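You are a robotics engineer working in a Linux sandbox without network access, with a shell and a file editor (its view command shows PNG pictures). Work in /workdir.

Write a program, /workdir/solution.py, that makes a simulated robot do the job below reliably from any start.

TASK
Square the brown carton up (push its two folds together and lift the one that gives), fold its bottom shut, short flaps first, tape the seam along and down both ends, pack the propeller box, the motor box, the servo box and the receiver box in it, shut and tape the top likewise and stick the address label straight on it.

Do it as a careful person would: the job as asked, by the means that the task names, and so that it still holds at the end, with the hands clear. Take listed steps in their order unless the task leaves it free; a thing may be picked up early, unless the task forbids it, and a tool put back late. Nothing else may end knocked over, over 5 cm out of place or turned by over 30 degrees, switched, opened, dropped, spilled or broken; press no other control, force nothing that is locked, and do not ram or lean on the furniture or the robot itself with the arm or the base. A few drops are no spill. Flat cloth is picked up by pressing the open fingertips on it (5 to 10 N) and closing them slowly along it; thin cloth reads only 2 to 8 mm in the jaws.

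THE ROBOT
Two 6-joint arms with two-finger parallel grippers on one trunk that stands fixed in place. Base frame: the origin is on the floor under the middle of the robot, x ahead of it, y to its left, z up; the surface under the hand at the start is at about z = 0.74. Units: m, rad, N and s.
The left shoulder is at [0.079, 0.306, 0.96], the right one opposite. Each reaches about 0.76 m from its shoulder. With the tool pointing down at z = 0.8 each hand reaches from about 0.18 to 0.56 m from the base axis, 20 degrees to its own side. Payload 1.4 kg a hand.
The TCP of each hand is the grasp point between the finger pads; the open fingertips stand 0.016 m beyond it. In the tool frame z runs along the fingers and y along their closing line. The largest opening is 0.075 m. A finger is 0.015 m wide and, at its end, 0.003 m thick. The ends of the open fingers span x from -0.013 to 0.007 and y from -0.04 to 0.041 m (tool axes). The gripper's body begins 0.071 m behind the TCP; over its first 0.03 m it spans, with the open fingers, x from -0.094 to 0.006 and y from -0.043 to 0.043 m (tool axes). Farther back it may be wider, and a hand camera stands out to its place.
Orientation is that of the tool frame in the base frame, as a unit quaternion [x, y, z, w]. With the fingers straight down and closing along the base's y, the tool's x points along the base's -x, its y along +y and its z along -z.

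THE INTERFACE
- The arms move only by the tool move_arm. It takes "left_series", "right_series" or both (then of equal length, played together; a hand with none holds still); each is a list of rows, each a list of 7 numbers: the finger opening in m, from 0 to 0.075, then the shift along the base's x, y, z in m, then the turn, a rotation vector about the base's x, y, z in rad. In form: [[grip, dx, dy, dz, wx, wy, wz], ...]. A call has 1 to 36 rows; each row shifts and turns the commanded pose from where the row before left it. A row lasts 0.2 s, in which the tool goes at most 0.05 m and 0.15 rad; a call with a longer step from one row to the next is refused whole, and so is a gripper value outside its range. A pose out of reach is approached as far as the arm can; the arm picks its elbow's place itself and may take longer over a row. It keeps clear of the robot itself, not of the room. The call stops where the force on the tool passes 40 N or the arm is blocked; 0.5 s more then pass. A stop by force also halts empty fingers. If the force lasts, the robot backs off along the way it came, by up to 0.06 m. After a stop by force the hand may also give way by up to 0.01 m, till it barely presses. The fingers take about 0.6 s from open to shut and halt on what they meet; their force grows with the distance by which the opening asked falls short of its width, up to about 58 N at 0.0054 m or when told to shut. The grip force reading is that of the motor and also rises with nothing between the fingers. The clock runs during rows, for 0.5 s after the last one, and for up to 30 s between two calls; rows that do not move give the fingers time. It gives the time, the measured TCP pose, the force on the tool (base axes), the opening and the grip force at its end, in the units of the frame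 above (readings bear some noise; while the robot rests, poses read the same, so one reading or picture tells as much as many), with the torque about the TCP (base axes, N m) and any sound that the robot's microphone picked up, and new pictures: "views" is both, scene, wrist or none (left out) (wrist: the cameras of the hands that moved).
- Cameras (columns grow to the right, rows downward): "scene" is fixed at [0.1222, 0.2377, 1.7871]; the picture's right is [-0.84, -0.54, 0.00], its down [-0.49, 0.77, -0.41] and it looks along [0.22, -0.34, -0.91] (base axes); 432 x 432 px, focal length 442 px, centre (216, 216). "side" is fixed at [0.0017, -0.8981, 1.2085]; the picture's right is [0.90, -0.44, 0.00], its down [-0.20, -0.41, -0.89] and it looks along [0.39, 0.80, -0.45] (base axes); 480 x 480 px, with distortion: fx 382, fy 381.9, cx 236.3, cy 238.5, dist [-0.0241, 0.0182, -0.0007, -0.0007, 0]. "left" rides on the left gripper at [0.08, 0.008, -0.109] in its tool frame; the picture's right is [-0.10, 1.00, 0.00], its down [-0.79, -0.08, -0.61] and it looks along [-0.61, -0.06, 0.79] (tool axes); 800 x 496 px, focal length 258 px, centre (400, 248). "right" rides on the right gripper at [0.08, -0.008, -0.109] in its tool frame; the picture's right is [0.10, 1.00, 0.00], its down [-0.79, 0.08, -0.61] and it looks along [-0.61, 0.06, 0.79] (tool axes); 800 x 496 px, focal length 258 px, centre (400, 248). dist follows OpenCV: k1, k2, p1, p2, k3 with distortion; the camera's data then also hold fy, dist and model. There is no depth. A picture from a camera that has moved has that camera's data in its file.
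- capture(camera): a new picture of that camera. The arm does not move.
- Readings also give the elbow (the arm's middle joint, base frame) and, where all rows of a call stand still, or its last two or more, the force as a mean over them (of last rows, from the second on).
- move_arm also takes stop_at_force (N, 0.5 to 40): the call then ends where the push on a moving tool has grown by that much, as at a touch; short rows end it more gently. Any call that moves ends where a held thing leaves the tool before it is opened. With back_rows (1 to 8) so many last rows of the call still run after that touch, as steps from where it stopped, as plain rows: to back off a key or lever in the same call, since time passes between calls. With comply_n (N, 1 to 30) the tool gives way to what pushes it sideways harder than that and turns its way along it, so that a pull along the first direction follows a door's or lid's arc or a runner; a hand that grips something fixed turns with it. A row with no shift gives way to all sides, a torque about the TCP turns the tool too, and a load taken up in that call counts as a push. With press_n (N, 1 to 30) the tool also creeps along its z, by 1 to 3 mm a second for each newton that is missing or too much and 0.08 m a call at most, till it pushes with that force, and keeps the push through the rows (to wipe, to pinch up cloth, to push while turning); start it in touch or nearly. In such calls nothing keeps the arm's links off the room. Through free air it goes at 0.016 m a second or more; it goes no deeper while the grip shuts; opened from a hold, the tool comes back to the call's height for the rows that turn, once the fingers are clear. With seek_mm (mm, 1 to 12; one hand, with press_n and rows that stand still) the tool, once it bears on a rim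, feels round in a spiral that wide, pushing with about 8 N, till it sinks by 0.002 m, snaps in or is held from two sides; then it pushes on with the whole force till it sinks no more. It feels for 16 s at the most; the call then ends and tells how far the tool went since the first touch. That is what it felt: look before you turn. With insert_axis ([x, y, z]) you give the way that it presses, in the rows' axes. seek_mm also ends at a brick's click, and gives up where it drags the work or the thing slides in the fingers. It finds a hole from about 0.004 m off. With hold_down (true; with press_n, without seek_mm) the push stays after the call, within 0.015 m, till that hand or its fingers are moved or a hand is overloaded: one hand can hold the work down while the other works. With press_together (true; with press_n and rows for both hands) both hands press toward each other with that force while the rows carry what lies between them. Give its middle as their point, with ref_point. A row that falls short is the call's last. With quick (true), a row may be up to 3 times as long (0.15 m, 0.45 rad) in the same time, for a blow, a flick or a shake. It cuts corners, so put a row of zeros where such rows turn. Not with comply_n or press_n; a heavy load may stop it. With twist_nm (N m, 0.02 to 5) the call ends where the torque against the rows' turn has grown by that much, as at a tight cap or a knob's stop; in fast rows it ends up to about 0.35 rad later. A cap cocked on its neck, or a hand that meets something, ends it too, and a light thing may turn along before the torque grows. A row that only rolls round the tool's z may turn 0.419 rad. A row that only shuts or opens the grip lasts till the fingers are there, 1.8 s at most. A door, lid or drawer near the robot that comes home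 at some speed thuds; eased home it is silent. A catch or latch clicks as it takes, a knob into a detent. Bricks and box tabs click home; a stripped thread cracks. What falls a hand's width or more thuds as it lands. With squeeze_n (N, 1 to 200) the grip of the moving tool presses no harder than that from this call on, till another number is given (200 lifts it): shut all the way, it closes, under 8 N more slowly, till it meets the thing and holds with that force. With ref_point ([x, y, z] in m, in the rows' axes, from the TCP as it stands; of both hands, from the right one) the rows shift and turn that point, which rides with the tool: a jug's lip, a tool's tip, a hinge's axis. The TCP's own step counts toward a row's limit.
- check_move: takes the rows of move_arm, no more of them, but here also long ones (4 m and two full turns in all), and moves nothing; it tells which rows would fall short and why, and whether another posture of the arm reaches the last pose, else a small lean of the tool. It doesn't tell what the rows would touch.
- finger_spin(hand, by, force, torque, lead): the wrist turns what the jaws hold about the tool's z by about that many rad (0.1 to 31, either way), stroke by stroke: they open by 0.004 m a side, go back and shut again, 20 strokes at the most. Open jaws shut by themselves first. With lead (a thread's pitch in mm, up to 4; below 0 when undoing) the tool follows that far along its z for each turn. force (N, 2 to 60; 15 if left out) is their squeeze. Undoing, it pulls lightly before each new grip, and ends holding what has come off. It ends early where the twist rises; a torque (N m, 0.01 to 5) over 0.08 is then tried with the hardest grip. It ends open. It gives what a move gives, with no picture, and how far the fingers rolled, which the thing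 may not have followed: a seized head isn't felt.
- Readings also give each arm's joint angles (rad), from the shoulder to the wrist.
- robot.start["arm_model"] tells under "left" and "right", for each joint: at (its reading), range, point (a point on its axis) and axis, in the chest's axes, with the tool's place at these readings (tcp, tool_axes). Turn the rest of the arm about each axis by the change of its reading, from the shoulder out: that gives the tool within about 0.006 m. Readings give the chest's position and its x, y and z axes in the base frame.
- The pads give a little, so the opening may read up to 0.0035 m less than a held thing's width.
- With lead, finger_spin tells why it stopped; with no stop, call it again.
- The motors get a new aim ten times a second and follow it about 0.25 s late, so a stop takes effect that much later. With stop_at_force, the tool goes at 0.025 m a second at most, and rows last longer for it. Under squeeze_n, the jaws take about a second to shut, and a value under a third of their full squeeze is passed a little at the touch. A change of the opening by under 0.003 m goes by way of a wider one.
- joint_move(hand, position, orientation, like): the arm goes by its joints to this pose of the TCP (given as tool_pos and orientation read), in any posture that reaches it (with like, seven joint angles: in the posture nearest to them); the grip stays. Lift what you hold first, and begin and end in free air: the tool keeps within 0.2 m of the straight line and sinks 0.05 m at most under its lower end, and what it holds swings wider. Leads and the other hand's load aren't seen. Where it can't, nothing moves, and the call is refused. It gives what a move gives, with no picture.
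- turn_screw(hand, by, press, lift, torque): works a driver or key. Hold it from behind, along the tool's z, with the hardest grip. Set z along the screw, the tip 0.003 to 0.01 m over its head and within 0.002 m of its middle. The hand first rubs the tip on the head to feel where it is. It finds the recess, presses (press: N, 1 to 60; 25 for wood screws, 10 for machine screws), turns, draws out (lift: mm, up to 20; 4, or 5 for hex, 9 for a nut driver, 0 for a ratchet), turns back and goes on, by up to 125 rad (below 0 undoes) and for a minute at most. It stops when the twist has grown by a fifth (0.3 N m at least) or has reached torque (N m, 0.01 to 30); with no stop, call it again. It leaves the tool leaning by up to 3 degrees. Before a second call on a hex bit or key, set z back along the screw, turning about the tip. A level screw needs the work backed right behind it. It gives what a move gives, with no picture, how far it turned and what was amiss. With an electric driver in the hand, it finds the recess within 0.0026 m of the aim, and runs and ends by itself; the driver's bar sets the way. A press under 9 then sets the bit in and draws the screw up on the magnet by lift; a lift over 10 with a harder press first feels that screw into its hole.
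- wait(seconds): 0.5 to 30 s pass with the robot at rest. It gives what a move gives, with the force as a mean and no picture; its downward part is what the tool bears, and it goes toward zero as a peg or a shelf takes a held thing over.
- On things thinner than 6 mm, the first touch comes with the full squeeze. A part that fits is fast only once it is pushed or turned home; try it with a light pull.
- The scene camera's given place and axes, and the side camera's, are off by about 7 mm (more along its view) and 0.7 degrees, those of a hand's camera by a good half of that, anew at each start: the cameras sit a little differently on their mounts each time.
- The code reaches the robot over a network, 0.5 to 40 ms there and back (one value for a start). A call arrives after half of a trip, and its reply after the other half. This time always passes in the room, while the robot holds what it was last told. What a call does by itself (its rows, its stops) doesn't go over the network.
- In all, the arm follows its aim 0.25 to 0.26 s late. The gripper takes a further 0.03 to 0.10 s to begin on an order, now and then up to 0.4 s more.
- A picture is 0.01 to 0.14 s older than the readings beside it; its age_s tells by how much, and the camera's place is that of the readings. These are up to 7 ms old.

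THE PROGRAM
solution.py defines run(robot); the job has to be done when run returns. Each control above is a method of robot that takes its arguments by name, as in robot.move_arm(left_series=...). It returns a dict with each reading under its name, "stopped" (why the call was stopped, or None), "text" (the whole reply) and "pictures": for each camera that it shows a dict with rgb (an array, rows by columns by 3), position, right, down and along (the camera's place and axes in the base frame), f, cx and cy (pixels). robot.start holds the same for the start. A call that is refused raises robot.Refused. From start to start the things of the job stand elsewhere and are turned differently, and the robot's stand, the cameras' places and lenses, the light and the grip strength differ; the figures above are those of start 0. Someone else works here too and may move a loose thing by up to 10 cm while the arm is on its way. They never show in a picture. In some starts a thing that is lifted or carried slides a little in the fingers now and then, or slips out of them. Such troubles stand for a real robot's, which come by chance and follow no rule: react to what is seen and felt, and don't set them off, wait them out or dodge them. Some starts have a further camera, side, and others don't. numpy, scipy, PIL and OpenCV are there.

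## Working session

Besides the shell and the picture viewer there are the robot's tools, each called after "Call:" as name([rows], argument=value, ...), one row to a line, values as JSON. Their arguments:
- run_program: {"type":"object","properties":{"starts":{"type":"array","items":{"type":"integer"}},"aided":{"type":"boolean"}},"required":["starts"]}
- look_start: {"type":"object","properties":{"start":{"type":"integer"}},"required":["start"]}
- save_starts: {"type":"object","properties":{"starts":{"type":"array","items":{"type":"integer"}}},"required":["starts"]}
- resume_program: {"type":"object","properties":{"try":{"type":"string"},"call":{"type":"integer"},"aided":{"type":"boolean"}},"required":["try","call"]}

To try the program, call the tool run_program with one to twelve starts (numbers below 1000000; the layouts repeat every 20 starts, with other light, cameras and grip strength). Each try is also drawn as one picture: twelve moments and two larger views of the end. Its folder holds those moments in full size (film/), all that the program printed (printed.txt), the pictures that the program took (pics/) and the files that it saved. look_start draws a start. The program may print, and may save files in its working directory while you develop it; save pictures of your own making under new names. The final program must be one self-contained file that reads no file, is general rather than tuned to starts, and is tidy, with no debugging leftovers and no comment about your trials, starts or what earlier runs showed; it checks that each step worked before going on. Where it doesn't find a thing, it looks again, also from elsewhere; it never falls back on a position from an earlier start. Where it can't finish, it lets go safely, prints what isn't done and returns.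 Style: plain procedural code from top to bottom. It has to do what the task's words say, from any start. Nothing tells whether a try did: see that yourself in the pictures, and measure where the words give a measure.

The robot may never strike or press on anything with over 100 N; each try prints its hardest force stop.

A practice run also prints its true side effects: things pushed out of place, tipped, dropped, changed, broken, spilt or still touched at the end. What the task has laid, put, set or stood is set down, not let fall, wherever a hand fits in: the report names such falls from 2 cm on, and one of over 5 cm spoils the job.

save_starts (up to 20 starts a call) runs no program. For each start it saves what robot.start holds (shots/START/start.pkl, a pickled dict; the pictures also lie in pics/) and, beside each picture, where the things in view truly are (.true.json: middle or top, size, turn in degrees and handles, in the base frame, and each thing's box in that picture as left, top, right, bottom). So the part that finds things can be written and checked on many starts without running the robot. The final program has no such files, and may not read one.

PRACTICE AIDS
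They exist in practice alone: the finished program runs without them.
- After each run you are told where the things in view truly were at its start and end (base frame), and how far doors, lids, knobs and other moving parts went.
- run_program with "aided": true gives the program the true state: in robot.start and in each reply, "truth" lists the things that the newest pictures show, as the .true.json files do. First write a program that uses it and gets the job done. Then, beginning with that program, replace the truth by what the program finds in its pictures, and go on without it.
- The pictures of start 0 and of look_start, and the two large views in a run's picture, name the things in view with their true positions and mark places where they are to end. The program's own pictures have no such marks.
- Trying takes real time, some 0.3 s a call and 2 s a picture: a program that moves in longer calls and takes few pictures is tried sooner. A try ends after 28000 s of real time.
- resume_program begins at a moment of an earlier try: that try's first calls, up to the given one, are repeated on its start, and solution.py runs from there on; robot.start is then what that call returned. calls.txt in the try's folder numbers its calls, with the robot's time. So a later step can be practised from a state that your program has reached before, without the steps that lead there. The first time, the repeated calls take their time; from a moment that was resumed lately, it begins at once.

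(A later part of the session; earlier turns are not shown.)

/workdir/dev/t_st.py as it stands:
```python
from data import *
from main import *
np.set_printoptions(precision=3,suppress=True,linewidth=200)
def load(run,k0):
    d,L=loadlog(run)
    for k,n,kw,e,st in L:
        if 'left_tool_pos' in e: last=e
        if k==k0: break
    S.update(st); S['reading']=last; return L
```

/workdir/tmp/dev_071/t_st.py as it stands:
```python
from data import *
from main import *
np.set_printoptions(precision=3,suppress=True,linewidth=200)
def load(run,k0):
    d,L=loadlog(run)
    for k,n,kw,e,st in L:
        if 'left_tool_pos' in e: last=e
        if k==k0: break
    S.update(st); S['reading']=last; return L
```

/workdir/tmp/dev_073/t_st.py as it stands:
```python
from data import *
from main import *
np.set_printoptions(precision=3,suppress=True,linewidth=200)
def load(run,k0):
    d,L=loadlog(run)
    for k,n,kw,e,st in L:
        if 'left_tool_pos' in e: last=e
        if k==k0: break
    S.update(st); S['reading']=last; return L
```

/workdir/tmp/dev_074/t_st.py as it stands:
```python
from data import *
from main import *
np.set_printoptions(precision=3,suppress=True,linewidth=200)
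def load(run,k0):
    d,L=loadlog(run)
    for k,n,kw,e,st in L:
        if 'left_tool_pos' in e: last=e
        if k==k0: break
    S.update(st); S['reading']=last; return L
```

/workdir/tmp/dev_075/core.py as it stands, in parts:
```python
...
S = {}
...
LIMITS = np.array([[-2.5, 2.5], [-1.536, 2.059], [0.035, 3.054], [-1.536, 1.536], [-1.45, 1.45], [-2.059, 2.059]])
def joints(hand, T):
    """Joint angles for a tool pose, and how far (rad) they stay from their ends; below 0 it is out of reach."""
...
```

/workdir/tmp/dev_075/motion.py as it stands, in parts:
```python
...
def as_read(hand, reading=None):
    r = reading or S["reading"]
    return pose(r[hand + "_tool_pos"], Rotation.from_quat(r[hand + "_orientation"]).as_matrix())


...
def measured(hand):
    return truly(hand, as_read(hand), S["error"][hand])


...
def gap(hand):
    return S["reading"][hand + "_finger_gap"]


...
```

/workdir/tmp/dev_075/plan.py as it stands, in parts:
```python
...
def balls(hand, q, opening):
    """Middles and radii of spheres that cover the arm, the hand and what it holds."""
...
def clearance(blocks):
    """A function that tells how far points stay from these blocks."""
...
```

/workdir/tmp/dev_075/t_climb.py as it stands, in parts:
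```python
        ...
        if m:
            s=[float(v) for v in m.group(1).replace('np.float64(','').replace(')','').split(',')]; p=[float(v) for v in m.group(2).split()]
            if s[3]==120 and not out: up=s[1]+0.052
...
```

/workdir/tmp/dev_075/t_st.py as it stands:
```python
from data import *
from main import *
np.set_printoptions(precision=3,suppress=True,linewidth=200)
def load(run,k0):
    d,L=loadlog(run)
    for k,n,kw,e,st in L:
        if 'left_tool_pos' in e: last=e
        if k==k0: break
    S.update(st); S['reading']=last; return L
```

Call:
run_program(starts=[112,113,114,115,116,117,118,119,120,124,131,138], aided=true)

```text
start 112: the program ran to its end; ended at 1755 s after 972 calls; force stops 0; side effects: none; picture: runs/075_start112/film.png
truly, at the start (base frame, m): brown carton middle [0.476, -0.1, 0.742], turned -102.0 degrees; propeller box middle [0.627, -0.215, 0.757], turned -105.0 degrees; brown carton inside top [0.432, -0.091, 0.828], turned -102.0 degrees; motor box middle [0.357, 0.08, 0.76], turned 92.0 degrees; servo box middle [0.416, 0.255, 0.758], turned -114.0 degrees; receiver box middle [0.467, 0.091, 0.753], turned -169.0 degrees; address label middle [0.618, 0.109, 0.815], turned -80.0 degrees; brown carton back bottom flap middle [0.35, -0.248, 0.752], turned to 0.0 degrees (shut 90.0, open 0.0); brown carton right bottom flap middle [0.347, -0.283, 0.745], turned to -0.0 degrees (shut 90.0, open 0.0); brown carton back wall middle [0.442, -0.267, 0.752], turned to 178.0 degrees (shut 90.0, open 0.0); brown carton front bottom flap middle [0.384, -0.082, 0.742], turned to 0.0 degrees (shut 90.0, open 0.0); brown carton left bottom flap middle [0.395, -0.048, 0.749], turned to 0.0 degrees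 (shut 90.0, open 0.0); brown carton left wall middle [0.483, -0.066, 0.749], turned to 2.0 degrees (shut 90.0, open 0.0); brown carton back top flap middle [0.534, -0.286, 0.752], turned to 0.0 degrees (shut 90.0, open 0.0); brown carton front top flap middle [0.568, -0.119, 0.742], turned to 0.0 degrees (shut 90.0, open 0.0); brown carton left top flap middle [0.571, -0.084, 0.749], turned to 0.0 degrees (shut 90.0, open 0.0)
truly, at the end (base frame, m): brown carton middle [0.503, -0.146, 0.792], turned -66.0 degrees; address label middle [0.618, 0.109, 0.815], turned -80.0 degrees; red tape gun middle [0.329, -0.552, 0.769], turned 11.0 degrees; brown carton right top flap middle [0.456, -0.257, 0.839], turned to 90.0 degrees (shut 90.0, open 0.0); brown carton right wall middle [0.475, -0.296, 0.792], turned to 87.9 degrees (shut 90.0, open 0.0); brown carton back wall middle [0.348, -0.223, 0.792], turned to 92.1 degrees (shut 90.0, open 0.0); brown carton back top flap middle [0.387, -0.205, 0.843], turned to 90.2 degrees (shut 90.0, open 0.0); brown carton back bottom flap middle [0.387, -0.205, 0.742], turned to 90.0 degrees (shut 90.0, open 0.0); folded t-shirt middle [0.113, -0.827, 0.769], turned 169.0 degrees; brown carton front top flap middle [0.464, -0.164, 0.843], turned to 90.3 degrees (shut 90.0, open 0.0); folded t-shirt middle [0.122, -0.832, 0.749], turned 166.0 degrees; brown carton left top flap middle [0.395, -0.112, 0.839], turned to 90.0 degrees (shut 90.0, open 0.0)
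truly, parts that move: brown carton back bottom flap turns from 90 (shut) to 0 (open) degrees: 0 at the start, -1.4 to 90.3 on the way, 90 at the end; brown carton right bottom flap turns from 90 (shut) to 0 (open) degrees: -0 at the start, -1.8 to 150.5 on the way, 89.7 at the end; brown carton back wall turns from 90 (shut) to 0 (open) degrees: 178 at the start, 45 to 178 on the way, 92.1 at the end; brown carton front bottom flap turns from 90 (shut) to 0 (open) degrees: 0 at the start, -1.5 to 90.3 on the way, 90 at the end; brown carton left bottom flap turns from 90 (shut) to 0 (open) degrees: 0 at the start, -21 to 150 on the way, 89.8 at the end; brown carton left wall turns from 90 (shut) to 0 (open) degrees: 2 at the start, 2 to 135 on the way, 87.9 at the end; brown carton back top flap turns from 90 (shut) to 0 (open) degrees: 0 at the start, 0 to 90.3 on the way, 90.2 at the end; brown carton front top flap turns from 90 (shut) to 0 (open) degrees: 0 at the start, -1.5 to 90.3 on the way, 90.3 at the end
call 663 trouble: an arm fell short @ roll<tape_off<tape_seam
call 735 trouble: an arm fell short @ roll<tape_off<tape_seam
call 808 trouble: an arm fell short @ roll<tape_off<tape_seam
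call 876 trouble: an arm fell short @ roll<tape_off<tape_seam
call 946 trouble: an arm fell short @ roll<tape_off<tape_seam
NOT DONE 10 tape the top
end: call 972 t 1754.9 wall 2493 mid 0.425 -0.184 0.052 yaw -66 tilt 90 BB=90 BT=90 FT=90 LT=90 RT=90

start 113: the program ran to its end; ended at 1396 s after 763 calls; force stops 0; side effects: none; picture: runs/075_start113/film.png
truly, at the start (base frame, m): brown carton middle [0.367, -0.099, 0.742], turned -108.0 degrees; propeller box middle [0.525, -0.266, 0.757], turned -105.0 degrees; brown carton inside top [0.324, -0.085, 0.828], turned -108.0 degrees; motor box middle [0.359, 0.139, 0.76], turned 70.0 degrees; servo box middle [0.478, 0.086, 0.758], turned 69.0 degrees; receiver box middle [0.364, 0.245, 0.753], turned 127.0 degrees; address label middle [0.597, 0.176, 0.815], turned -113.0 degrees; brown carton back wall middle [0.314, -0.261, 0.752], turned to 178.0 degrees (shut 90.0, open 0.0); brown carton back top flap middle [0.403, -0.29, 0.752], turned to 0.0 degrees (shut 90.0, open 0.0); brown carton front top flap middle [0.456, -0.128, 0.742], turned to 0.0 degrees (shut 90.0, open 0.0); brown carton back bottom flap middle [0.225, -0.231, 0.752], turned to 0.0 degrees (shut 90.0, open 0.0); brown carton left wall middle [0.377, -0.066, 0.749], turned to 2.0 degrees (shut 90.0, open 0.0); brown carton left top flap middle [0.463, -0.094, 0.749], turned to 0.0 degrees (shut 90.0, open 0.0); brown carton front bottom flap middle [0.277, -0.07, 0.742], turned to 0.0 degrees (shut 90.0, open 0.0); brown carton left bottom flap middle [0.292, -0.038, 0.749], turned to 0.0 degrees (shut 90.0, open 0.0); red tape gun middle [0.42, -0.478, 0.769], turned -14.0 degrees
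truly, at the end (base frame, m): brown carton middle [0.47, -0.123, 0.792], turned -63.0 degrees; address label middle [0.431, -0.144, 0.845], turned -153.0 degrees; red tape gun middle [0.294, -0.569, 0.769], turned 1.0 degrees; brown carton right top flap middle [0.428, -0.236, 0.839], turned to 90.0 degrees (shut 90.0, open 0.0); brown carton right wall middle [0.449, -0.274, 0.792], turned to 87.8 degrees (shut 90.0, open 0.0); brown carton back wall middle [0.318, -0.208, 0.792], turned to 92.2 degrees (shut 90.0, open 0.0); brown carton back top flap middle [0.356, -0.188, 0.843], turned to 89.9 degrees (shut 90.0, open 0.0); brown carton front top flap middle [0.431, -0.143, 0.843], turned to 90.2 degrees (shut 90.0, open 0.0); folded t-shirt middle [0.063, -0.827, 0.769], turned 169.0 degrees; brown carton left top flap middle [0.359, -0.095, 0.839], turned to 90.0 degrees (shut 90.0, open 0.0); folded t-shirt middle [0.072, -0.832, 0.749], turned 166.0 degrees
truly, parts that move: brown carton back wall turns from 90 (shut) to 0 (open) degrees: 178 at the start, 45 to 178 on the way, 92.2 at the end; brown carton back top flap turns from 90 (shut) to 0 (open) degrees: 0 at the start, -0.1 to 90.3 on the way, 89.9 at the end; brown carton front top flap turns from 90 (shut) to 0 (open) degrees: 0 at the start, -1.5 to 90.3 on the way, 90.2 at the end; brown carton back bottom flap turns from 90 (shut) to 0 (open) degrees: 0 at the start, 0 to 90.3 on the way, 90 at the end; brown carton left wall turns from 90 (shut) to 0 (open) degrees: 2 at the start, 2 to 135 on the way, 87.8 at the end; brown carton left top flap turns from 90 (shut) to 0 (open) degrees: 0 at the start, 0 to 93.2 on the way, 90 at the end; brown carton front bottom flap turns from 90 (shut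) to 0 (open) degrees: 0 at the start, 0 to 90.3 on the way, 90 at the end; brown carton left bottom flap turns from 90 (shut) to 0 (open) degrees: 0 at the start, -21.1 to 149.5 on the way, 89.8 at the end
end: call 763 t 1394.2 wall 1944 mid 0.394 -0.165 0.052 yaw -63 tilt 90 BT=90 FB=90 FT=90 LT=90 LW=88 RT=90

start 114: the program ran to its end; ended at 221 s after 126 calls; force stops 0; side effects: none; picture: runs/075_start114/film.png
truly, at the start (base frame, m): brown carton middle [0.37, -0.203, 0.742], turned -95.0 degrees; propeller box middle [0.527, -0.315, 0.757], turned -105.0 degrees; brown carton inside top [0.326, -0.199, 0.828], turned -95.0 degrees; motor box middle [0.33, -0.006, 0.76], turned -89.0 degrees; servo box middle [0.29, 0.128, 0.758], turned 58.0 degrees; receiver box middle [0.44, 0.072, 0.753], turned -52.0 degrees; address label middle [0.594, -0.021, 0.815], turned -99.0 degrees; brown carton back wall middle [0.355, -0.373, 0.752], turned to 178.0 degrees (shut 90.0, open 0.0); brown carton back bottom flap middle [0.261, -0.364, 0.752], turned to 0.0 degrees (shut 90.0, open 0.0); brown carton right wall middle [0.351, -0.408, 0.745], turned to 2.0 degrees (shut 90.0, open 0.0); brown carton right bottom flap middle [0.262, -0.399, 0.745], turned to -0.0 degrees (shut 90.0, open 0.0); brown carton front bottom flap middle [0.277, -0.195, 0.742], turned to 0.0 degrees (shut 90.0, open 0.0); brown carton back top flap middle [0.448, -0.381, 0.752], turned to 0.0 degrees (shut 90.0, open 0.0); brown carton left wall middle [0.374, -0.168, 0.749], turned to 2.0 degrees (shut 90.0, open 0.0); brown carton left bottom flap middle [0.284, -0.16, 0.749], turned to 0.0 degrees (shut 90.0, open 0.0); brown carton front top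 flap middle [0.464, -0.212, 0.742], turned to 0.0 degrees (shut 90.0, open 0.0)
truly, at the end (base frame, m): brown carton middle [0.37, -0.203, 0.742], turned -95.0 degrees; propeller box middle [0.527, -0.315, 0.757], turned -105.0 degrees; brown carton inside top [0.326, -0.199, 0.828], turned -95.0 degrees; motor box middle [0.33, -0.006, 0.76], turned -89.0 degrees; servo box middle [0.29, 0.128, 0.758], turned 58.0 degrees; receiver box middle [0.44, 0.072, 0.753], turned -52.0 degrees; address label middle [0.594, -0.021, 0.815], turned -99.0 degrees; red tape gun middle [0.343, -0.582, 0.769], turned -8.0 degrees; brown carton right bottom flap middle [0.262, -0.399, 0.745], turned to -0.0 degrees (shut 90.0, open 0.0); brown carton back bottom flap middle [0.261, -0.364, 0.752], turned to 0.0 degrees (shut 90.0, open 0.0); brown carton right wall middle [0.351, -0.408, 0.745], turned to 2.0 degrees (shut 90.0, open 0.0); brown carton back wall middle [0.355, -0.373, 0.752], turned to 178.0 degrees (shut 90.0, open 0.0); brown carton back top flap middle [0.448, -0.381, 0.752], turned to 0.0 degrees (shut 90.0, open 0.0); brown carton front bottom flap middle [0.277, -0.195, 0.742], turned to 0.0 degrees (shut 90.0, open 0.0); brown carton left bottom flap middle [0.284, -0.16, 0.749], turned to 0.0 degrees (shut 90.0, open 0.0); brown carton left wall middle [0.374, -0.168, 0.749], turned to 2.0 degrees (shut 90.0, open 0.0)
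truly, parts that move: brown carton back wall turns from 90 (shut) to 0 (open) degrees: 178 at the start, 178 to 178 on the way, 178 at the end; brown carton back bottom flap turns from 90 (shut) to 0 (open) degrees: 0 at the start, 0 to 0 on the way, 0 at the end; brown carton right wall turns from 90 (shut) to 0 (open) degrees: 2 at the start, 2 to 2 on the way, 2 at the end; brown carton right bottom flap turns from 90 (shut) to 0 (open) degrees: -0 at the start, -0 to -0 on the way, -0 at the end; brown carton front bottom flap turns from 90 (shut) to 0 (open) degrees: 0 at the start, 0 to 0 on the way, 0 at the end; brown carton back top flap turns from 90 (shut) to 0 (open) degrees: 0 at the start, 0 to 0 on the way, 0 at the end; brown carton left wall turns from 90 (shut) to 0 (open) degrees: 2 at the start, 2 to 2 on the way, 2 at the end; brown carton left bottom flap turns from 90 (shut) to 0 (open) degrees: 0 at the start, 0 to 0 on the way, 0 at the end
call 13 trouble: stopped in row 6 (left hand): the arm was blocked; the commanded pose is now the measured  @ travel<survey<look_round
call 64 trouble: the pictures of the flat carton do not agree @ survey<look_round
call 114 trouble: the pictures of the flat carton do not agree @ survey<look_round
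NOT DONE 0 find the things
end: call 126 t 221.0 wall 433 mid 0.362 -0.288 0.007 yaw -95 tilt 0 LW=2

start 115: the program ran to its end; ended at 1432 s after 782 calls; force stops 0; side effects: none; picture: runs/075_start115/film.png
truly, at the start (base frame, m): brown carton middle [0.367, 0.035, 0.742], turned -93.0 degrees; propeller box middle [0.571, -0.143, 0.757], turned -106.0 degrees; brown carton inside top [0.323, 0.037, 0.828], turned -93.0 degrees; motor box middle [0.554, 0.313, 0.76], turned -174.0 degrees; servo box middle [0.447, 0.278, 0.758], turned -99.0 degrees; receiver box middle [0.319, 0.244, 0.753], turned 156.0 degrees; address label middle [0.647, 0.23, 0.815], turned -95.0 degrees; brown carton back bottom flap middle [0.266, -0.13, 0.752], turned to 0.0 degrees (shut 90.0, open 0.0); brown carton front bottom flap middle [0.273, 0.039, 0.742], turned to 0.0 degrees (shut 90.0, open 0.0); brown carton left bottom flap middle [0.279, 0.074, 0.749], turned to 0.0 degrees (shut 90.0, open 0.0); brown carton back wall middle [0.359, -0.135, 0.752], turned to 178.0 degrees (shut 90.0, open 0.0); brown carton left wall middle [0.369, 0.07, 0.749], turned to 2.0 degrees (shut 90.0, open 0.0); brown carton left top flap middle [0.459, 0.066, 0.749], turned to 0.0 degrees (shut 90.0, open 0.0); brown carton back top flap middle [0.453, -0.139, 0.752], turned to 0.0 degrees (shut 90.0, open 0.0); brown carton front top flap middle [0.461, 0.031, 0.742], turned to 0.0 degrees (shut 90.0, open 0.0); red tape gun middle [0.319, -0.345, 0.769], turned -7.0 degrees
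truly, at the end (base frame, m): brown carton middle [0.474, -0.106, 0.792], turned -67.0 degrees; address label middle [0.433, -0.125, 0.845], turned -157.0 degrees; red tape gun middle [0.398, -0.421, 0.769], turned 30.0 degrees; brown carton right top flap middle [0.424, -0.216, 0.839], turned to 90.0 degrees (shut 90.0, open 0.0); brown carton right wall middle [0.442, -0.255, 0.792], turned to 87.7 degrees (shut 90.0, open 0.0); folded t-shirt middle [0.063, -0.727, 0.769], turned 169.0 degrees; folded t-shirt middle [0.072, -0.732, 0.749], turned 166.0 degrees; brown carton back wall middle [0.316, -0.179, 0.792], turned to 92.3 degrees (shut 90.0, open 0.0); brown carton back top flap middle [0.356, -0.162, 0.843], turned to 89.9 degrees (shut 90.0, open 0.0); washing basket middle [0.444, -0.752, 0.775], turned 167.0 degrees; brown carton front top flap middle [0.434, -0.123, 0.843], turned to 90.2 degrees (shut 90.0, open 0.0)
truly, parts that move: brown carton back bottom flap turns from 90 (shut) to 0 (open) degrees: 0 at the start, -0.4 to 90.3 on the way, 90 at the end; brown carton front bottom flap turns from 90 (shut) to 0 (open) degrees: 0 at the start, -1.5 to 90.4 on the way, 90 at the end; brown carton left bottom flap turns from 90 (shut) to 0 (open) degrees: 0 at the start, -21 to 153.5 on the way, 89.7 at the end; brown carton back wall turns from 90 (shut) to 0 (open) degrees: 178 at the start, 45 to 178 on the way, 92.3 at the end; brown carton left wall turns from 90 (shut) to 0 (open) degrees: 2 at the start, 2 to 135 on the way, 87.7 at the end; brown carton left top flap turns from 90 (shut) to 0 (open) degrees: 0 at the start, 0 to 99.5 on the way, 90 at the end; brown carton back top flap turns from 90 (shut) to 0 (open) degrees: 0 at the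 start, 0 to 90.3 on the way, 89.9 at the end; brown carton front top flap turns from 90 (shut) to 0 (open) degrees: 0 at the start, -1.3 to 90.3 on the way, 90.2 at the end
end: call 782 t 1429.7 wall 2045 mid 0.395 -0.142 0.052 yaw -67 tilt 90 BT=90 FB=90 FT=90 LT=90 LW=88 RT=90

start 116: the program ran to its end; ended at 1319 s after 749 calls; force stops 0; side effects: none; picture: runs/075_start116/film.png
truly, at the start (base frame, m): brown carton middle [0.261, -0.147, 0.742], turned -93.0 degrees; propeller box middle [0.445, -0.3, 0.757], turned -107.0 degrees; brown carton inside top [0.216, -0.145, 0.828], turned -93.0 degrees; motor box middle [0.278, 0.066, 0.76], turned -82.0 degrees; servo box middle [0.362, 0.098, 0.758], turned -107.0 degrees; receiver box middle [0.272, 0.171, 0.753], turned -18.0 degrees; address label middle [0.519, 0.094, 0.815], turned -107.0 degrees; brown carton back top flap middle [0.347, -0.321, 0.752], turned to 0.0 degrees (shut 90.0, open 0.0); brown carton back wall middle [0.253, -0.316, 0.752], turned to 178.0 degrees (shut 90.0, open 0.0); brown carton front top flap middle [0.355, -0.151, 0.742], turned to 0.0 degrees (shut 90.0, open 0.0); brown carton left top flap middle [0.352, -0.116, 0.749], turned to 0.0 degrees (shut 90.0, open 0.0); brown carton left wall middle [0.262, -0.112, 0.749], turned to 2.0 degrees (shut 90.0, open 0.0); brown carton back bottom flap middle [0.159, -0.312, 0.752], turned to 0.0 degrees (shut 90.0, open 0.0); brown carton front bottom flap middle [0.167, -0.142, 0.742], turned to 0.0 degrees (shut 90.0, open 0.0); brown carton left bottom flap middle [0.173, -0.108, 0.749], turned to 0.0 degrees (shut 90.0, open 0.0); carton leaflet middle [0.647, -0.303, 0.873], turned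 -103.0 degrees
truly, at the end (base frame, m): brown carton middle [0.443, -0.129, 0.792], turned -63.0 degrees; address label middle [0.407, -0.154, 0.845], turned -152.0 degrees; red tape gun middle [0.303, -0.621, 0.769], turned -1.0 degrees; brown carton right top flap middle [0.403, -0.242, 0.839], turned to 89.9 degrees (shut 90.0, open 0.0); brown carton right wall middle [0.424, -0.28, 0.792], turned to 88.0 degrees (shut 90.0, open 0.0); brown carton back top flap middle [0.33, -0.194, 0.843], turned to 89.8 degrees (shut 90.0, open 0.0); brown carton back wall middle [0.292, -0.214, 0.792], turned to 92.0 degrees (shut 90.0, open 0.0); brown carton front top flap middle [0.405, -0.149, 0.843], turned to 90.2 degrees (shut 90.0, open 0.0); brown carton left top flap middle [0.333, -0.101, 0.839], turned to 89.9 degrees (shut 90.0, open 0.0)
truly, parts that move: brown carton back top flap turns from 90 (shut) to 0 (open) degrees: 0 at the start, -0.5 to 90.3 on the way, 89.8 at the end; brown carton back wall turns from 90 (shut) to 0 (open) degrees: 178 at the start, 45 to 178 on the way, 92 at the end; brown carton front top flap turns from 90 (shut) to 0 (open) degrees: 0 at the start, -1.5 to 90.3 on the way, 90.2 at the end; brown carton left top flap turns from 90 (shut) to 0 (open) degrees: 0 at the start, 0 to 94 on the way, 89.9 at the end; brown carton left wall turns from 90 (shut) to 0 (open) degrees: 2 at the start, 2 to 135 on the way, 88 at the end; brown carton back bottom flap turns from 90 (shut) to 0 (open) degrees: 0 at the start, -0.6 to 90.3 on the way, 90 at the end; brown carton front bottom flap turns from 90 (shut) to 0 (open) degrees: 0 at the start, -1.5 to 90.3 on the way, 90 at the end; brown carton left bottom flap turns from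 90 (shut) to 0 (open) degrees: 0 at the start, -21.8 to 148.6 on the way, 89.8 at the end
end: call 749 t 1317.7 wall 1923 mid 0.367 -0.171 0.052 yaw -63 tilt 90 BT=90 FT=90 LT=90 LW=88 RT=90

start 117: the program ran to its end; ended at 1384 s after 742 calls; force stops 0; side effects: none; picture: runs/075_start117/film.png
truly, at the start (base frame, m): brown carton middle [0.401, -0.138, 0.742], turned -103.0 degrees; propeller box middle [0.577, -0.265, 0.757], turned -105.0 degrees; brown carton inside top [0.357, -0.129, 0.828], turned -103.0 degrees; motor box middle [0.481, 0.195, 0.76], turned -136.0 degrees; servo box middle [0.335, 0.225, 0.758], turned 80.0 degrees; receiver box middle [0.393, 0.063, 0.753], turned -6.0 degrees; address label middle [0.581, 0.093, 0.815], turned -103.0 degrees; brown carton back bottom flap middle [0.272, -0.284, 0.752], turned to 0.0 degrees (shut 90.0, open 0.0); brown carton back wall middle [0.364, -0.304, 0.752], turned to 178.0 degrees (shut 90.0, open 0.0); brown carton front bottom flap middle [0.309, -0.118, 0.742], turned to 0.0 degrees (shut 90.0, open 0.0); brown carton left bottom flap middle [0.321, -0.084, 0.749], turned to 0.0 degrees (shut 90.0, open 0.0); brown carton left wall middle [0.409, -0.104, 0.749], turned to 2.0 degrees (shut 90.0, open 0.0); brown carton back top flap middle [0.455, -0.325, 0.752], turned to 0.0 degrees (shut 90.0, open 0.0); brown carton front top flap middle [0.493, -0.159, 0.742], turned to 0.0 degrees (shut 90.0, open 0.0); brown carton left top flap middle [0.496, -0.124, 0.749], turned to 0.0 degrees (shut 90.0, open 0.0); label feeder middle [0.607, 0.087, 0.777], turned -103.0 degrees
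truly, at the end (base frame, m): brown carton middle [0.481, -0.119, 0.792], turned -66.0 degrees; address label middle [0.443, -0.137, 0.845], turned -155.0 degrees; red tape gun middle [0.296, -0.607, 0.769], turned -1.0 degrees; brown carton right top flap middle [0.434, -0.23, 0.839], turned to 90.0 degrees (shut 90.0, open 0.0); brown carton right wall middle [0.453, -0.269, 0.792], turned to 88.0 degrees (shut 90.0, open 0.0); brown carton back wall middle [0.325, -0.196, 0.792], turned to 92.0 degrees (shut 90.0, open 0.0); brown carton back top flap middle [0.364, -0.178, 0.843], turned to 89.9 degrees (shut 90.0, open 0.0); brown carton front top flap middle [0.441, -0.137, 0.843], turned to 90.3 degrees (shut 90.0, open 0.0); brown carton left top flap middle [0.372, -0.086, 0.839], turned to 90.0 degrees (shut 90.0, open 0.0)
truly, parts that move: brown carton back bottom flap turns from 90 (shut) to 0 (open) degrees: 0 at the start, -0.1 to 90.3 on the way, 90 at the end; brown carton back wall turns from 90 (shut) to 0 (open) degrees: 178 at the start, 45 to 178 on the way, 92 at the end; brown carton front bottom flap turns from 90 (shut) to 0 (open) degrees: 0 at the start, -1.3 to 90.3 on the way, 90 at the end; brown carton left bottom flap turns from 90 (shut) to 0 (open) degrees: 0 at the start, -21.4 to 149.5 on the way, 89.8 at the end; brown carton left wall turns from 90 (shut) to 0 (open) degrees: 2 at the start, 2 to 135 on the way, 88 at the end; brown carton back top flap turns from 90 (shut) to 0 (open) degrees: 0 at the start, -0.6 to 90.3 on the way, 89.9 at the end; brown carton front top flap turns from 90 (shut) to 0 (open) degrees: 0 at the start, -1.5 to 90.3 on the way, 90.3 at the end; brown carton left top flap turns from 90 (shut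) to 0 (open) degrees: 0 at the start, 0 to 99 on the way, 90 at the end
end: call 742 t 1381.6 wall 2083 mid 0.403 -0.158 0.052 yaw -66 tilt 90 BT=90 FB=90 FT=90 LT=90 LW=88 RT=90

start 118: the program ran to its end; ended at 522 s after 359 calls; force stops 0; side effects: none; picture: runs/075_start118/film.png
truly, at the start (base frame, m): brown carton middle [0.31, -0.116, 0.742], turned -85.0 degrees; propeller box middle [0.51, -0.138, 0.757], turned -84.0 degrees; brown carton inside top [0.265, -0.12, 0.828], turned -85.0 degrees; motor box middle [0.274, 0.072, 0.76], turned 132.0 degrees; servo box middle [0.419, 0.217, 0.758], turned -99.0 degrees; receiver box middle [0.382, 0.086, 0.753], turned -18.0 degrees; address label middle [0.535, 0.111, 0.815], turned -130.0 degrees; brown carton left wall middle [0.306, -0.081, 0.749], turned to 2.0 degrees (shut 90.0, open 0.0); brown carton left bottom flap middle [0.217, -0.089, 0.749], turned to 0.0 degrees (shut 90.0, open 0.0); brown carton front bottom flap middle [0.216, -0.125, 0.742], turned to 0.0 degrees (shut 90.0, open 0.0); brown carton left top flap middle [0.396, -0.073, 0.749], turned to 0.0 degrees (shut 90.0, open 0.0); brown carton front top flap middle [0.403, -0.108, 0.742], turned to 0.0 degrees (shut 90.0, open 0.0); brown carton back wall middle [0.325, -0.286, 0.752], turned to 178.0 degrees (shut 90.0, open 0.0); brown carton back bottom flap middle [0.231, -0.294, 0.752], turned to 0.0 degrees (shut 90.0, open 0.0); brown carton back top flap middle [0.418, -0.277, 0.752], turned to 0.0 degrees (shut 90.0, open 0.0); brown carton right wall middle [0.328, -0.321, 0.745], turned to 2.0 degrees (shut 90.0, open 0.0)
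truly, at the end (base frame, m): brown carton middle [0.355, -0.114, 0.742], turned -87.0 degrees; propeller box middle [0.427, -0.54, 0.757], turned -179.0 degrees; brown carton inside top [0.311, -0.117, 0.828], turned -87.0 degrees; motor box middle [0.27, -0.542, 0.818], turned 90.0 degrees; servo box middle [0.419, 0.217, 0.758], turned -99.0 degrees; receiver box middle [0.382, 0.086, 0.753], turned -18.0 degrees; address label middle [0.535, 0.111, 0.815], turned -130.0 degrees; red tape gun middle [0.227, -0.561, 0.769], turned -10.0 degrees; brown carton right bottom flap middle [0.276, -0.324, 0.745], turned to 0.0 degrees (shut 90.0, open 0.0); brown carton back bottom flap middle [0.27, -0.289, 0.752], turned to 0.0 degrees (shut 90.0, open 0.0); brown carton right wall middle [0.366, -0.319, 0.745], turned to 2.0 degrees (shut 90.0, open 0.0); brown carton back wall middle [0.364, -0.284, 0.752], turned to 178.0 degrees (shut 90.0, open 0.0); brown carton right top flap middle [0.456, -0.314, 0.745], turned to -0.0 degrees (shut 90.0, open 0.0); brown carton back top flap middle [0.458, -0.279, 0.752], turned to 0.0 degrees (shut 90.0, open 0.0); washing basket middle [0.394, -0.852, 0.775], turned 167.0 degrees; brown carton front bottom flap middle [0.261, -0.119, 0.742], turned to 0.1 degrees (shut 90.0, open 0.0)
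truly, parts that move: brown carton left wall turns from 90 (shut) to 0 (open) degrees: 2 at the start, 2 to 2.1 on the way, 2 at the end; brown carton left bottom flap turns from 90 (shut) to 0 (open) degrees: 0 at the start, 0 to 0 on the way, 0 at the end; brown carton front bottom flap turns from 90 (shut) to 0 (open) degrees: 0 at the start, 0 to 0.1 on the way, 0.1 at the end; brown carton left top flap turns from 90 (shut) to 0 (open) degrees: 0 at the start, 0 to 0 on the way, 0 at the end; brown carton front top flap turns from 90 (shut) to 0 (open) degrees: 0 at the start, 0 to 0 on the way, 0 at the end; brown carton back wall turns from 90 (shut) to 0 (open) degrees: 178 at the start, 177.9 to 178 on the way, 178 at the end; brown carton back bottom flap turns from 90 (shut) to 0 (open) degrees: 0 at the start, 0 to 0 on the way, 0 at the end; brown carton back top flap turns from 90 (shut) to 0 (open) degrees: 0 at the start, 0 to 0 on the way, 0 at the end
call 175 trouble: the motor box is not found @ find<where<make_room
call 218 trouble: the motor box is not found @ find<where<make_room
call 261 trouble: the motor box is not found @ find<where<make_room
call 304 trouble: the motor box is not found @ find<where<make_room
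call 347 trouble: the motor box is not found @ find<where<make_room
NOT DONE 1 square the carton up
end: call 359 t 521.5 wall 850 mid 0.359 -0.199 0.007 yaw -87 tilt 0

start 119: the program ran to its end; ended at 1331 s after 719 calls; force stops 0; side effects: none; picture: runs/075_start119/film.png
truly, at the start (base frame, m): brown carton middle [0.401, -0.138, 0.742], turned -103.0 degrees; propeller box middle [0.577, -0.265, 0.757], turned -105.0 degrees; brown carton inside top [0.357, -0.129, 0.828], turned -103.0 degrees; motor box middle [0.328, 0.049, 0.76], turned -144.0 degrees; servo box middle [0.328, 0.205, 0.758], turned -128.0 degrees; receiver box middle [0.494, 0.19, 0.753], turned 86.0 degrees; address label middle [0.581, 0.093, 0.815], turned -103.0 degrees; brown carton back wall middle [0.364, -0.304, 0.752], turned to 178.0 degrees (shut 90.0, open 0.0); brown carton back bottom flap middle [0.272, -0.284, 0.752], turned to 0.0 degrees (shut 90.0, open 0.0); brown carton front bottom flap middle [0.309, -0.118, 0.742], turned to 0.0 degrees (shut 90.0, open 0.0); brown carton left bottom flap middle [0.321, -0.084, 0.749], turned to 0.0 degrees (shut 90.0, open 0.0); brown carton left wall middle [0.409, -0.104, 0.749], turned to 2.0 degrees (shut 90.0, open 0.0); brown carton right bottom flap middle [0.268, -0.319, 0.745], turned to -0.0 degrees (shut 90.0, open 0.0); brown carton back top flap middle [0.455, -0.325, 0.752], turned to 0.0 degrees (shut 90.0, open 0.0); brown carton front top flap middle [0.493, -0.159, 0.742], turned to 0.0 degrees (shut 90.0, open 0.0); brown carton left top flap middle [0.496, -0.124, 0.749], turned to 0.0 degrees (shut 90.0, open 0.0)
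truly, at the end (base frame, m): brown carton middle [0.477, -0.128, 0.792], turned -65.0 degrees; address label middle [0.437, -0.147, 0.845], turned -155.0 degrees; red tape gun middle [0.285, -0.581, 0.769], turned -1.0 degrees; brown carton right top flap middle [0.431, -0.24, 0.839], turned to 90.0 degrees (shut 90.0, open 0.0); brown carton right wall middle [0.451, -0.278, 0.792], turned to 87.8 degrees (shut 90.0, open 0.0); brown carton back wall middle [0.322, -0.207, 0.792], turned to 92.2 degrees (shut 90.0, open 0.0); brown carton back top flap middle [0.361, -0.189, 0.843], turned to 89.9 degrees (shut 90.0, open 0.0); brown carton back bottom flap middle [0.361, -0.189, 0.742], turned to 90.0 degrees (shut 90.0, open 0.0); brown carton front top flap middle [0.438, -0.147, 0.843], turned to 90.3 degrees (shut 90.0, open 0.0); brown carton left top flap middle [0.368, -0.096, 0.839], turned to 90.0 degrees (shut 90.0, open 0.0)
truly, parts that move: brown carton back wall turns from 90 (shut) to 0 (open) degrees: 178 at the start, 45 to 178 on the way, 92.2 at the end; brown carton back bottom flap turns from 90 (shut) to 0 (open) degrees: 0 at the start, -0.5 to 90.3 on the way, 90 at the end; brown carton front bottom flap turns from 90 (shut) to 0 (open) degrees: 0 at the start, -1.5 to 90.3 on the way, 90 at the end; brown carton left bottom flap turns from 90 (shut) to 0 (open) degrees: 0 at the start, -21.4 to 148.4 on the way, 89.8 at the end; brown carton left wall turns from 90 (shut) to 0 (open) degrees: 2 at the start, 2 to 135 on the way, 87.8 at the end; brown carton right bottom flap turns from 90 (shut) to 0 (open) degrees: -0 at the start, -1.3 to 150.8 on the way, 89.8 at the end; brown carton back top flap turns from 90 (shut) to 0 (open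) degrees: 0 at the start, -0.7 to 90.3 on the way, 89.9 at the end; brown carton front top flap turns from 90 (shut) to 0 (open) degrees: 0 at the start, -1.4 to 90.3 on the way, 90.3 at the end
end: call 719 t 1329.3 wall 1958 mid 0.399 -0.167 0.052 yaw -65 tilt 90 BB=90 BT=90 FB=90 FT=90 LT=90 LW=88 RT=90

start 120: the program ran to its end; ended at 1440 s after 821 calls; force stops 0; side effects: none; picture: runs/075_start120/film.png
truly, at the start (base frame, m): brown carton middle [0.351, -0.188, 0.742], turned -103.0 degrees; propeller box middle [0.527, -0.315, 0.757], turned -105.0 degrees; brown carton inside top [0.307, -0.179, 0.828], turned -103.0 degrees; motor box middle [0.255, -0.001, 0.76], turned -68.0 degrees; servo box middle [0.357, 0.136, 0.758], turned -91.0 degrees; receiver box middle [0.425, 0.016, 0.753], turned 159.0 degrees; address label middle [0.531, 0.043, 0.815], turned -103.0 degrees; brown carton left wall middle [0.359, -0.154, 0.749], turned to 2.0 degrees (shut 90.0, open 0.0); brown carton front bottom flap middle [0.259, -0.168, 0.742], turned to 0.0 degrees (shut 90.0, open 0.0); brown carton back wall middle [0.314, -0.354, 0.752], turned to 178.0 degrees (shut 90.0, open 0.0); brown carton left bottom flap middle [0.271, -0.134, 0.749], turned to 0.0 degrees (shut 90.0, open 0.0); brown carton back bottom flap middle [0.222, -0.334, 0.752], turned to 0.0 degrees (shut 90.0, open 0.0); brown carton front top flap middle [0.443, -0.209, 0.742], turned to 0.0 degrees (shut 90.0, open 0.0); brown carton left top flap middle [0.446, -0.174, 0.749], turned to 0.0 degrees (shut 90.0, open 0.0); brown carton back top flap middle [0.405, -0.375, 0.752], turned to 0.0 degrees (shut 90.0, open 0.0); label feeder middle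 [0.557, 0.037, 0.777], turned -103.0 degrees
truly, at the end (base frame, m): brown carton middle [0.463, -0.119, 0.792], turned -64.0 degrees; address label middle [0.419, -0.138, 0.845], turned -155.0 degrees; red tape gun middle [0.249, -0.644, 0.769], turned -11.0 degrees; brown carton right top flap middle [0.419, -0.231, 0.839], turned to 90.0 degrees (shut 90.0, open 0.0); brown carton right wall middle [0.439, -0.27, 0.792], turned to 87.9 degrees (shut 90.0, open 0.0); brown carton back top flap middle [0.348, -0.182, 0.843], turned to 89.9 degrees (shut 90.0, open 0.0); brown carton back wall middle [0.309, -0.201, 0.792], turned to 92.1 degrees (shut 90.0, open 0.0); brown carton front top flap middle [0.424, -0.138, 0.843], turned to 90.2 degrees (shut 90.0, open 0.0); brown carton left top flap middle [0.353, -0.089, 0.839], turned to 90.0 degrees (shut 90.0, open 0.0)
truly, parts that move: brown carton left wall turns from 90 (shut) to 0 (open) degrees: 2 at the start, 2 to 135 on the way, 87.9 at the end; brown carton front bottom flap turns from 90 (shut) to 0 (open) degrees: 0 at the start, -1.5 to 90.3 on the way, 90 at the end; brown carton back wall turns from 90 (shut) to 0 (open) degrees: 178 at the start, 45 to 178 on the way, 92.1 at the end; brown carton left bottom flap turns from 90 (shut) to 0 (open) degrees: 0 at the start, -21.4 to 149.7 on the way, 89.8 at the end; brown carton back bottom flap turns from 90 (shut) to 0 (open) degrees: 0 at the start, -1.5 to 90.3 on the way, 90 at the end; brown carton front top flap turns from 90 (shut) to 0 (open) degrees: 0 at the start, -1.5 to 90.3 on the way, 90.2 at the end; brown carton left top flap turns from 90 (shut) to 0 (open) degrees: 0 at the start, 0 to 91.2 on the way, 90 at the end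; brown carton back top flap turns from 90 (shut) to 0 (open) degrees: 0 at the start, -0.3 to 90.3 on the way, 89.9 at the end
call 759 trouble: the label has moved @ peel<stick_label
end: call 821 t 1438.4 wall 2000 mid 0.386 -0.160 0.052 yaw -64 tilt 90 BT=90 FB=90 FT=90 LT=90 LW=88 RT=90

start 124: the program ran to its end; ended at 1394 s after 804 calls; force stops 0; side effects: none; picture: runs/075_start124/film.png
truly, at the start (base frame, m): brown carton middle [0.309, -0.138, 0.742], turned -98.0 degrees; propeller box middle [0.517, -0.166, 0.757], turned -112.0 degrees; brown carton inside top [0.265, -0.132, 0.828], turned -98.0 degrees; motor box middle [0.308, 0.058, 0.76], turned -105.0 degrees; servo box middle [0.384, 0.044, 0.758], turned -103.0 degrees; receiver box middle [0.338, 0.188, 0.753], turned -91.0 degrees; address label middle [0.549, 0.084, 0.815], turned -116.0 degrees; brown carton back wall middle [0.286, -0.306, 0.752], turned to 178.0 degrees (shut 90.0, open 0.0); brown carton back top flap middle [0.379, -0.319, 0.752], turned to 0.0 degrees (shut 90.0, open 0.0); brown carton front top flap middle [0.402, -0.151, 0.742], turned to 0.0 degrees (shut 90.0, open 0.0); brown carton left wall middle [0.314, -0.103, 0.749], turned to 2.0 degrees (shut 90.0, open 0.0); brown carton left top flap middle [0.403, -0.115, 0.749], turned to 0.0 degrees (shut 90.0, open 0.0); brown carton back bottom flap middle [0.193, -0.293, 0.752], turned to 0.0 degrees (shut 90.0, open 0.0); brown carton front bottom flap middle [0.216, -0.125, 0.742], turned to 0.0 degrees (shut 90.0, open 0.0); brown carton left bottom flap middle [0.225, -0.091, 0.749], turned to 0.0 degrees (shut 90.0, open 0.0); red tape gun middle [0.305, -0.488, 0.769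], turned -23.0 degrees
truly, at the end (base frame, m): brown carton middle [0.46, -0.134, 0.792], turned -64.0 degrees; address label middle [0.422, -0.156, 0.845], turned -154.0 degrees; red tape gun middle [0.41, -0.44, 0.769], turned 51.0 degrees; brown carton right top flap middle [0.418, -0.246, 0.839], turned to 90.0 degrees (shut 90.0, open 0.0); brown carton right wall middle [0.438, -0.284, 0.792], turned to 88.1 degrees (shut 90.0, open 0.0); brown carton back top flap middle [0.346, -0.197, 0.843], turned to 89.8 degrees (shut 90.0, open 0.0); brown carton back wall middle [0.307, -0.216, 0.792], turned to 91.9 degrees (shut 90.0, open 0.0); brown carton front top flap middle [0.422, -0.153, 0.843], turned to 90.2 degrees (shut 90.0, open 0.0); brown carton left top flap middle [0.35, -0.104, 0.839], turned to 90.0 degrees (shut 90.0, open 0.0)
truly, parts that move: brown carton back wall turns from 90 (shut) to 0 (open) degrees: 178 at the start, 45 to 178 on the way, 91.9 at the end; brown carton back top flap turns from 90 (shut) to 0 (open) degrees: 0 at the start, -0.4 to 90.3 on the way, 89.8 at the end; brown carton front top flap turns from 90 (shut) to 0 (open) degrees: 0 at the start, -1.5 to 90.3 on the way, 90.2 at the end; brown carton left wall turns from 90 (shut) to 0 (open) degrees: 2 at the start, 2 to 135 on the way, 88.1 at the end; brown carton left top flap turns from 90 (shut) to 0 (open) degrees: 0 at the start, 0 to 98.6 on the way, 90 at the end; brown carton back bottom flap turns from 90 (shut) to 0 (open) degrees: 0 at the start, -0.7 to 90.3 on the way, 90 at the end; brown carton front bottom flap turns from 90 (shut) to 0 (open) degrees: 0 at the start, -1.5 to 90.4 on the way, 90 at the end; brown carton left bottom flap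 turns from 90 (shut) to 0 (open) degrees: 0 at the start, -21.8 to 152.5 on the way, 89.8 at the end
end: call 804 t 1391.4 wall 1996 mid 0.384 -0.175 0.052 yaw -64 tilt 90 BT=90 FT=90 LT=90 LW=88 RT=90

start 131: the program ran to its end; ended at 1333 s after 770 calls; force stops 0; side effects: none; picture: runs/075_start131/film.png
truly, at the start (base frame, m): brown carton middle [0.333, -0.047, 0.742], turned -107.0 degrees; propeller box middle [0.477, -0.165, 0.757], turned -105.0 degrees; brown carton inside top [0.29, -0.034, 0.828], turned -107.0 degrees; motor box middle [0.233, 0.183, 0.76], turned -108.0 degrees; servo box middle [0.314, 0.253, 0.758], turned 67.0 degrees; receiver box middle [0.345, 0.146, 0.753], turned 84.0 degrees; address label middle [0.514, 0.22, 0.815], turned -121.0 degrees; brown carton left bottom flap middle [0.257, 0.013, 0.749], turned to 0.0 degrees (shut 90.0, open 0.0); brown carton front bottom flap middle [0.243, -0.019, 0.742], turned to 0.0 degrees (shut 90.0, open 0.0); brown carton left wall middle [0.343, -0.014, 0.749], turned to 2.0 degrees (shut 90.0, open 0.0); brown carton back bottom flap middle [0.193, -0.182, 0.752], turned to 0.0 degrees (shut 90.0, open 0.0); brown carton back wall middle [0.283, -0.209, 0.752], turned to 178.0 degrees (shut 90.0, open 0.0); brown carton left top flap middle [0.429, -0.04, 0.749], turned to 0.0 degrees (shut 90.0, open 0.0); brown carton front top flap middle [0.422, -0.075, 0.742], turned to 0.0 degrees (shut 90.0, open 0.0); brown carton back top flap middle [0.372, -0.237, 0.752], turned to 0.0 degrees (shut 90.0, open 0.0); label feeder middle [0.537, 0.206, 0.777], turned -121.0 degrees
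truly, at the end (base frame, m): brown carton middle [0.458, -0.099, 0.792], turned -63.0 degrees; address label middle [0.42, -0.122, 0.845], turned -153.0 degrees; red tape gun middle [0.33, -0.545, 0.769], turned 11.0 degrees; brown carton right top flap middle [0.417, -0.212, 0.839], turned to 89.9 degrees (shut 90.0, open 0.0); brown carton right wall middle [0.438, -0.25, 0.792], turned to 87.7 degrees (shut 90.0, open 0.0); brown carton back wall middle [0.307, -0.185, 0.792], turned to 92.3 degrees (shut 90.0, open 0.0); brown carton back top flap middle [0.345, -0.165, 0.843], turned to 89.8 degrees (shut 90.0, open 0.0); washing basket middle [0.344, -0.802, 0.775], turned 167.0 degrees; label feeder middle [0.537, 0.206, 0.777], turned -121.0 degrees; brown carton front top flap middle [0.419, -0.119, 0.843], turned to 90.2 degrees (shut 90.0, open 0.0)
truly, parts that move: brown carton left bottom flap turns from 90 (shut) to 0 (open) degrees: 0 at the start, -21.2 to 150.3 on the way, 89.7 at the end; brown carton front bottom flap turns from 90 (shut) to 0 (open) degrees: 0 at the start, -1.5 to 90.3 on the way, 90 at the end; brown carton left wall turns from 90 (shut) to 0 (open) degrees: 2 at the start, 2 to 135 on the way, 87.7 at the end; brown carton back bottom flap turns from 90 (shut) to 0 (open) degrees: 0 at the start, -0.3 to 90.3 on the way, 90 at the end; brown carton back wall turns from 90 (shut) to 0 (open) degrees: 178 at the start, 45 to 178 on the way, 92.3 at the end; brown carton left top flap turns from 90 (shut) to 0 (open) degrees: 0 at the start, 0 to 97.2 on the way, 89.9 at the end; brown carton front top flap turns from 90 (shut) to 0 (open) degrees: 0 at the start, -1.3 to 90.3 on the way, 90.2 at the end; brown carton back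 top flap turns from 90 (shut) to 0 (open) degrees: 0 at the start, -0.2 to 90.3 on the way, 89.8 at the end
end: call 770 t 1331.5 wall 1928 mid 0.383 -0.142 0.052 yaw -63 tilt 90 BT=90 FT=90 LT=90 LW=88 RT=90

start 138: the program ran to its end; ended at 1348 s after 771 calls; force stops 0; side effects: none; picture: runs/075_start138/film.png
truly, at the start (base frame, m): brown carton middle [0.31, -0.116, 0.742], turned -85.0 degrees; propeller box middle [0.51, -0.138, 0.757], turned -84.0 degrees; brown carton inside top [0.265, -0.12, 0.828], turned -85.0 degrees; motor box middle [0.274, 0.072, 0.76], turned 132.0 degrees; servo box middle [0.419, 0.217, 0.758], turned -99.0 degrees; receiver box middle [0.382, 0.086, 0.753], turned -18.0 degrees; address label middle [0.535, 0.111, 0.815], turned -130.0 degrees; brown carton left wall middle [0.306, -0.081, 0.749], turned to 2.0 degrees (shut 90.0, open 0.0); brown carton front bottom flap middle [0.216, -0.125, 0.742], turned to 0.0 degrees (shut 90.0, open 0.0); brown carton left bottom flap middle [0.217, -0.089, 0.749], turned to 0.0 degrees (shut 90.0, open 0.0); brown carton back wall middle [0.325, -0.286, 0.752], turned to 178.0 degrees (shut 90.0, open 0.0); brown carton front top flap middle [0.403, -0.108, 0.742], turned to 0.0 degrees (shut 90.0, open 0.0); brown carton left top flap middle [0.396, -0.073, 0.749], turned to 0.0 degrees (shut 90.0, open 0.0); brown carton back bottom flap middle [0.231, -0.294, 0.752], turned to 0.0 degrees (shut 90.0, open 0.0); brown carton back top flap middle [0.418, -0.277, 0.752], turned to 0.0 degrees (shut 90.0, open 0.0); red tape gun middle [0.337, -0.476, 0.769], turned 3.0 degrees
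truly, at the end (base frame, m): brown carton middle [0.47, -0.137, 0.792], turned -62.0 degrees; address label middle [0.43, -0.161, 0.845], turned -152.0 degrees; red tape gun middle [0.238, -0.57, 0.769], turned -8.0 degrees; brown carton right top flap middle [0.431, -0.251, 0.839], turned to 90.0 degrees (shut 90.0, open 0.0); brown carton back wall middle [0.32, -0.225, 0.792], turned to 92.1 degrees (shut 90.0, open 0.0); brown carton right wall middle [0.453, -0.288, 0.792], turned to 87.9 degrees (shut 90.0, open 0.0); brown carton back top flap middle [0.358, -0.204, 0.843], turned to 89.9 degrees (shut 90.0, open 0.0); brown carton back bottom flap middle [0.358, -0.204, 0.742], turned to 90.0 degrees (shut 90.0, open 0.0); brown carton front top flap middle [0.432, -0.157, 0.843], turned to 90.2 degrees (shut 90.0, open 0.0); brown carton left top flap middle [0.359, -0.111, 0.839], turned to 90.0 degrees (shut 90.0, open 0.0); washing basket middle [0.394, -0.852, 0.775], turned 167.0 degrees; folded t-shirt middle [0.013, -0.827, 0.769], turned 169.0 degrees; brown carton front bottom flap middle [0.432, -0.157, 0.742], turned to 90.0 degrees (shut 90.0, open 0.0)
truly, parts that move: brown carton left wall turns from 90 (shut) to 0 (open) degrees: 2 at the start, 2 to 135 on the way, 87.9 at the end; brown carton front bottom flap turns from 90 (shut) to 0 (open) degrees: 0 at the start, -1.5 to 90.3 on the way, 90 at the end; brown carton left bottom flap turns from 90 (shut) to 0 (open) degrees: 0 at the start, -21.2 to 150.6 on the way, 89.8 at the end; brown carton back wall turns from 90 (shut) to 0 (open) degrees: 178 at the start, 45 to 178 on the way, 92.1 at the end; brown carton front top flap turns from 90 (shut) to 0 (open) degrees: 0 at the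 start, -2.2 to 90.3 on the way, 90.2 at the end; brown carton left top flap turns from 90 (shut) to 0 (open) degrees: 0 at the start, 0 to 95.9 on the way, 90 at the end; brown carton back bottom flap turns from 90 (shut) to 0 (open) degrees: 0 at the start, -0.7 to 90.3 on the way, 90 at the end; brown carton back top flap turns from 90 (shut) to 0 (open) degrees: 0 at the start, -1 to 90.3 on the way, 89.9 at the end
end: call 771 t 1346.4 wall 1930 mid 0.395 -0.181 0.052 yaw -62 tilt 90 BB=90 BT=90 FB=90 FT=90 LT=90 LW=88 RT=90
```

```bash
cd /workdir/dev; ./G 075_start112 655 662 | grep -v "settle" | sed 's/np.float64//g' | cut -c1-240; cat > t_x.py <<'E'
from t_st import *
L=load('075_start112',661)
h='right'; dist=clearance(S['world']['stand'])
print(S['carton'][:3],S['places']['work'],S['error'][h],S['lead'])
for T in (as_read(h),S['sent'][h],measured(h)):
    q,room=joints(h,T); P,r=balls(h,q,gap(h)); d=dist(P)-r; print(f'{d.min()*1e3:.0f}@{d.argmin()}',q,room)
print(LIMITS.T)
E
python3 t_x.py
```

```text
#655 t=1179 travel<hover L e=-2,4,2 a=1 F=-5,3,-0 g=0.0 
#657 t=1183 press_down<tape_off L e=0,-27,37 a=10 F=3,-1,20 g=0.0 
#658 t=1184 roll<tape_off R e=4,-5,2 a=4 F=0,-3,2 g=21.9  !['rip']
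  > roll (0.095, 0.10800000000000001, 0, 36, 8) [0.004 0.101 0.113] [0.001 0.004 0.   ]
#659 t=1185 roll<tape_off R e=4,-6,0 a=4 F=0,-3,3 g=21.9  !['rip']
  > roll (0.11549999999999999, 0.10800000000000001, 0, 36, 7, -0.002) [0.002 0.118 0.114] [-0.001  0.004  0.   ]
#660 t=1186 roll<tape_off R e=5,-7,0 a=4 F=-0,-3,1 g=21.9 
  > roll (0.1235, 0.10800000000000001, 0, 36, 7, -0.002) [0.002 0.125 0.114] [-0.002  0.004  0.   ]
#661 t=1187 roll<tape_off R e=9,-13,1 a=4 F=-0,-3,1 g=21.9  !['row 1 (row 1: the arm would meet the other arm; short by 0.004 m and 0.0 rad)']
Trouble: an arm fell short
  > TROUBLE an arm fell short @ play<go<roll<<genexpr><tape_off<tape_seam
[ 0.414 -0.164  0.415] [ 0.409 -0.155  0.559] [-0.001 -0.011  0.007  0.019 -0.018  0.042  0.005  0.002 -0.001] [-0.002  0.004  0.   ]
70@57 [ 1.335  0.315  2.166 -0.712 -1.031 -0.787] 0.4188645790046168
63@57 [ 1.365  0.34   2.13  -0.709 -1.054 -0.724] 0.3959441851155674
73@57 [ 1.322  0.319  2.16  -0.699 -1.038 -0.75 ] 0.4121261087111423
[[-2.5   -1.536  0.035 -1.536 -1.45  -2.059]
 [ 2.5    2.059  3.054  1.536  1.45   2.059]]
```

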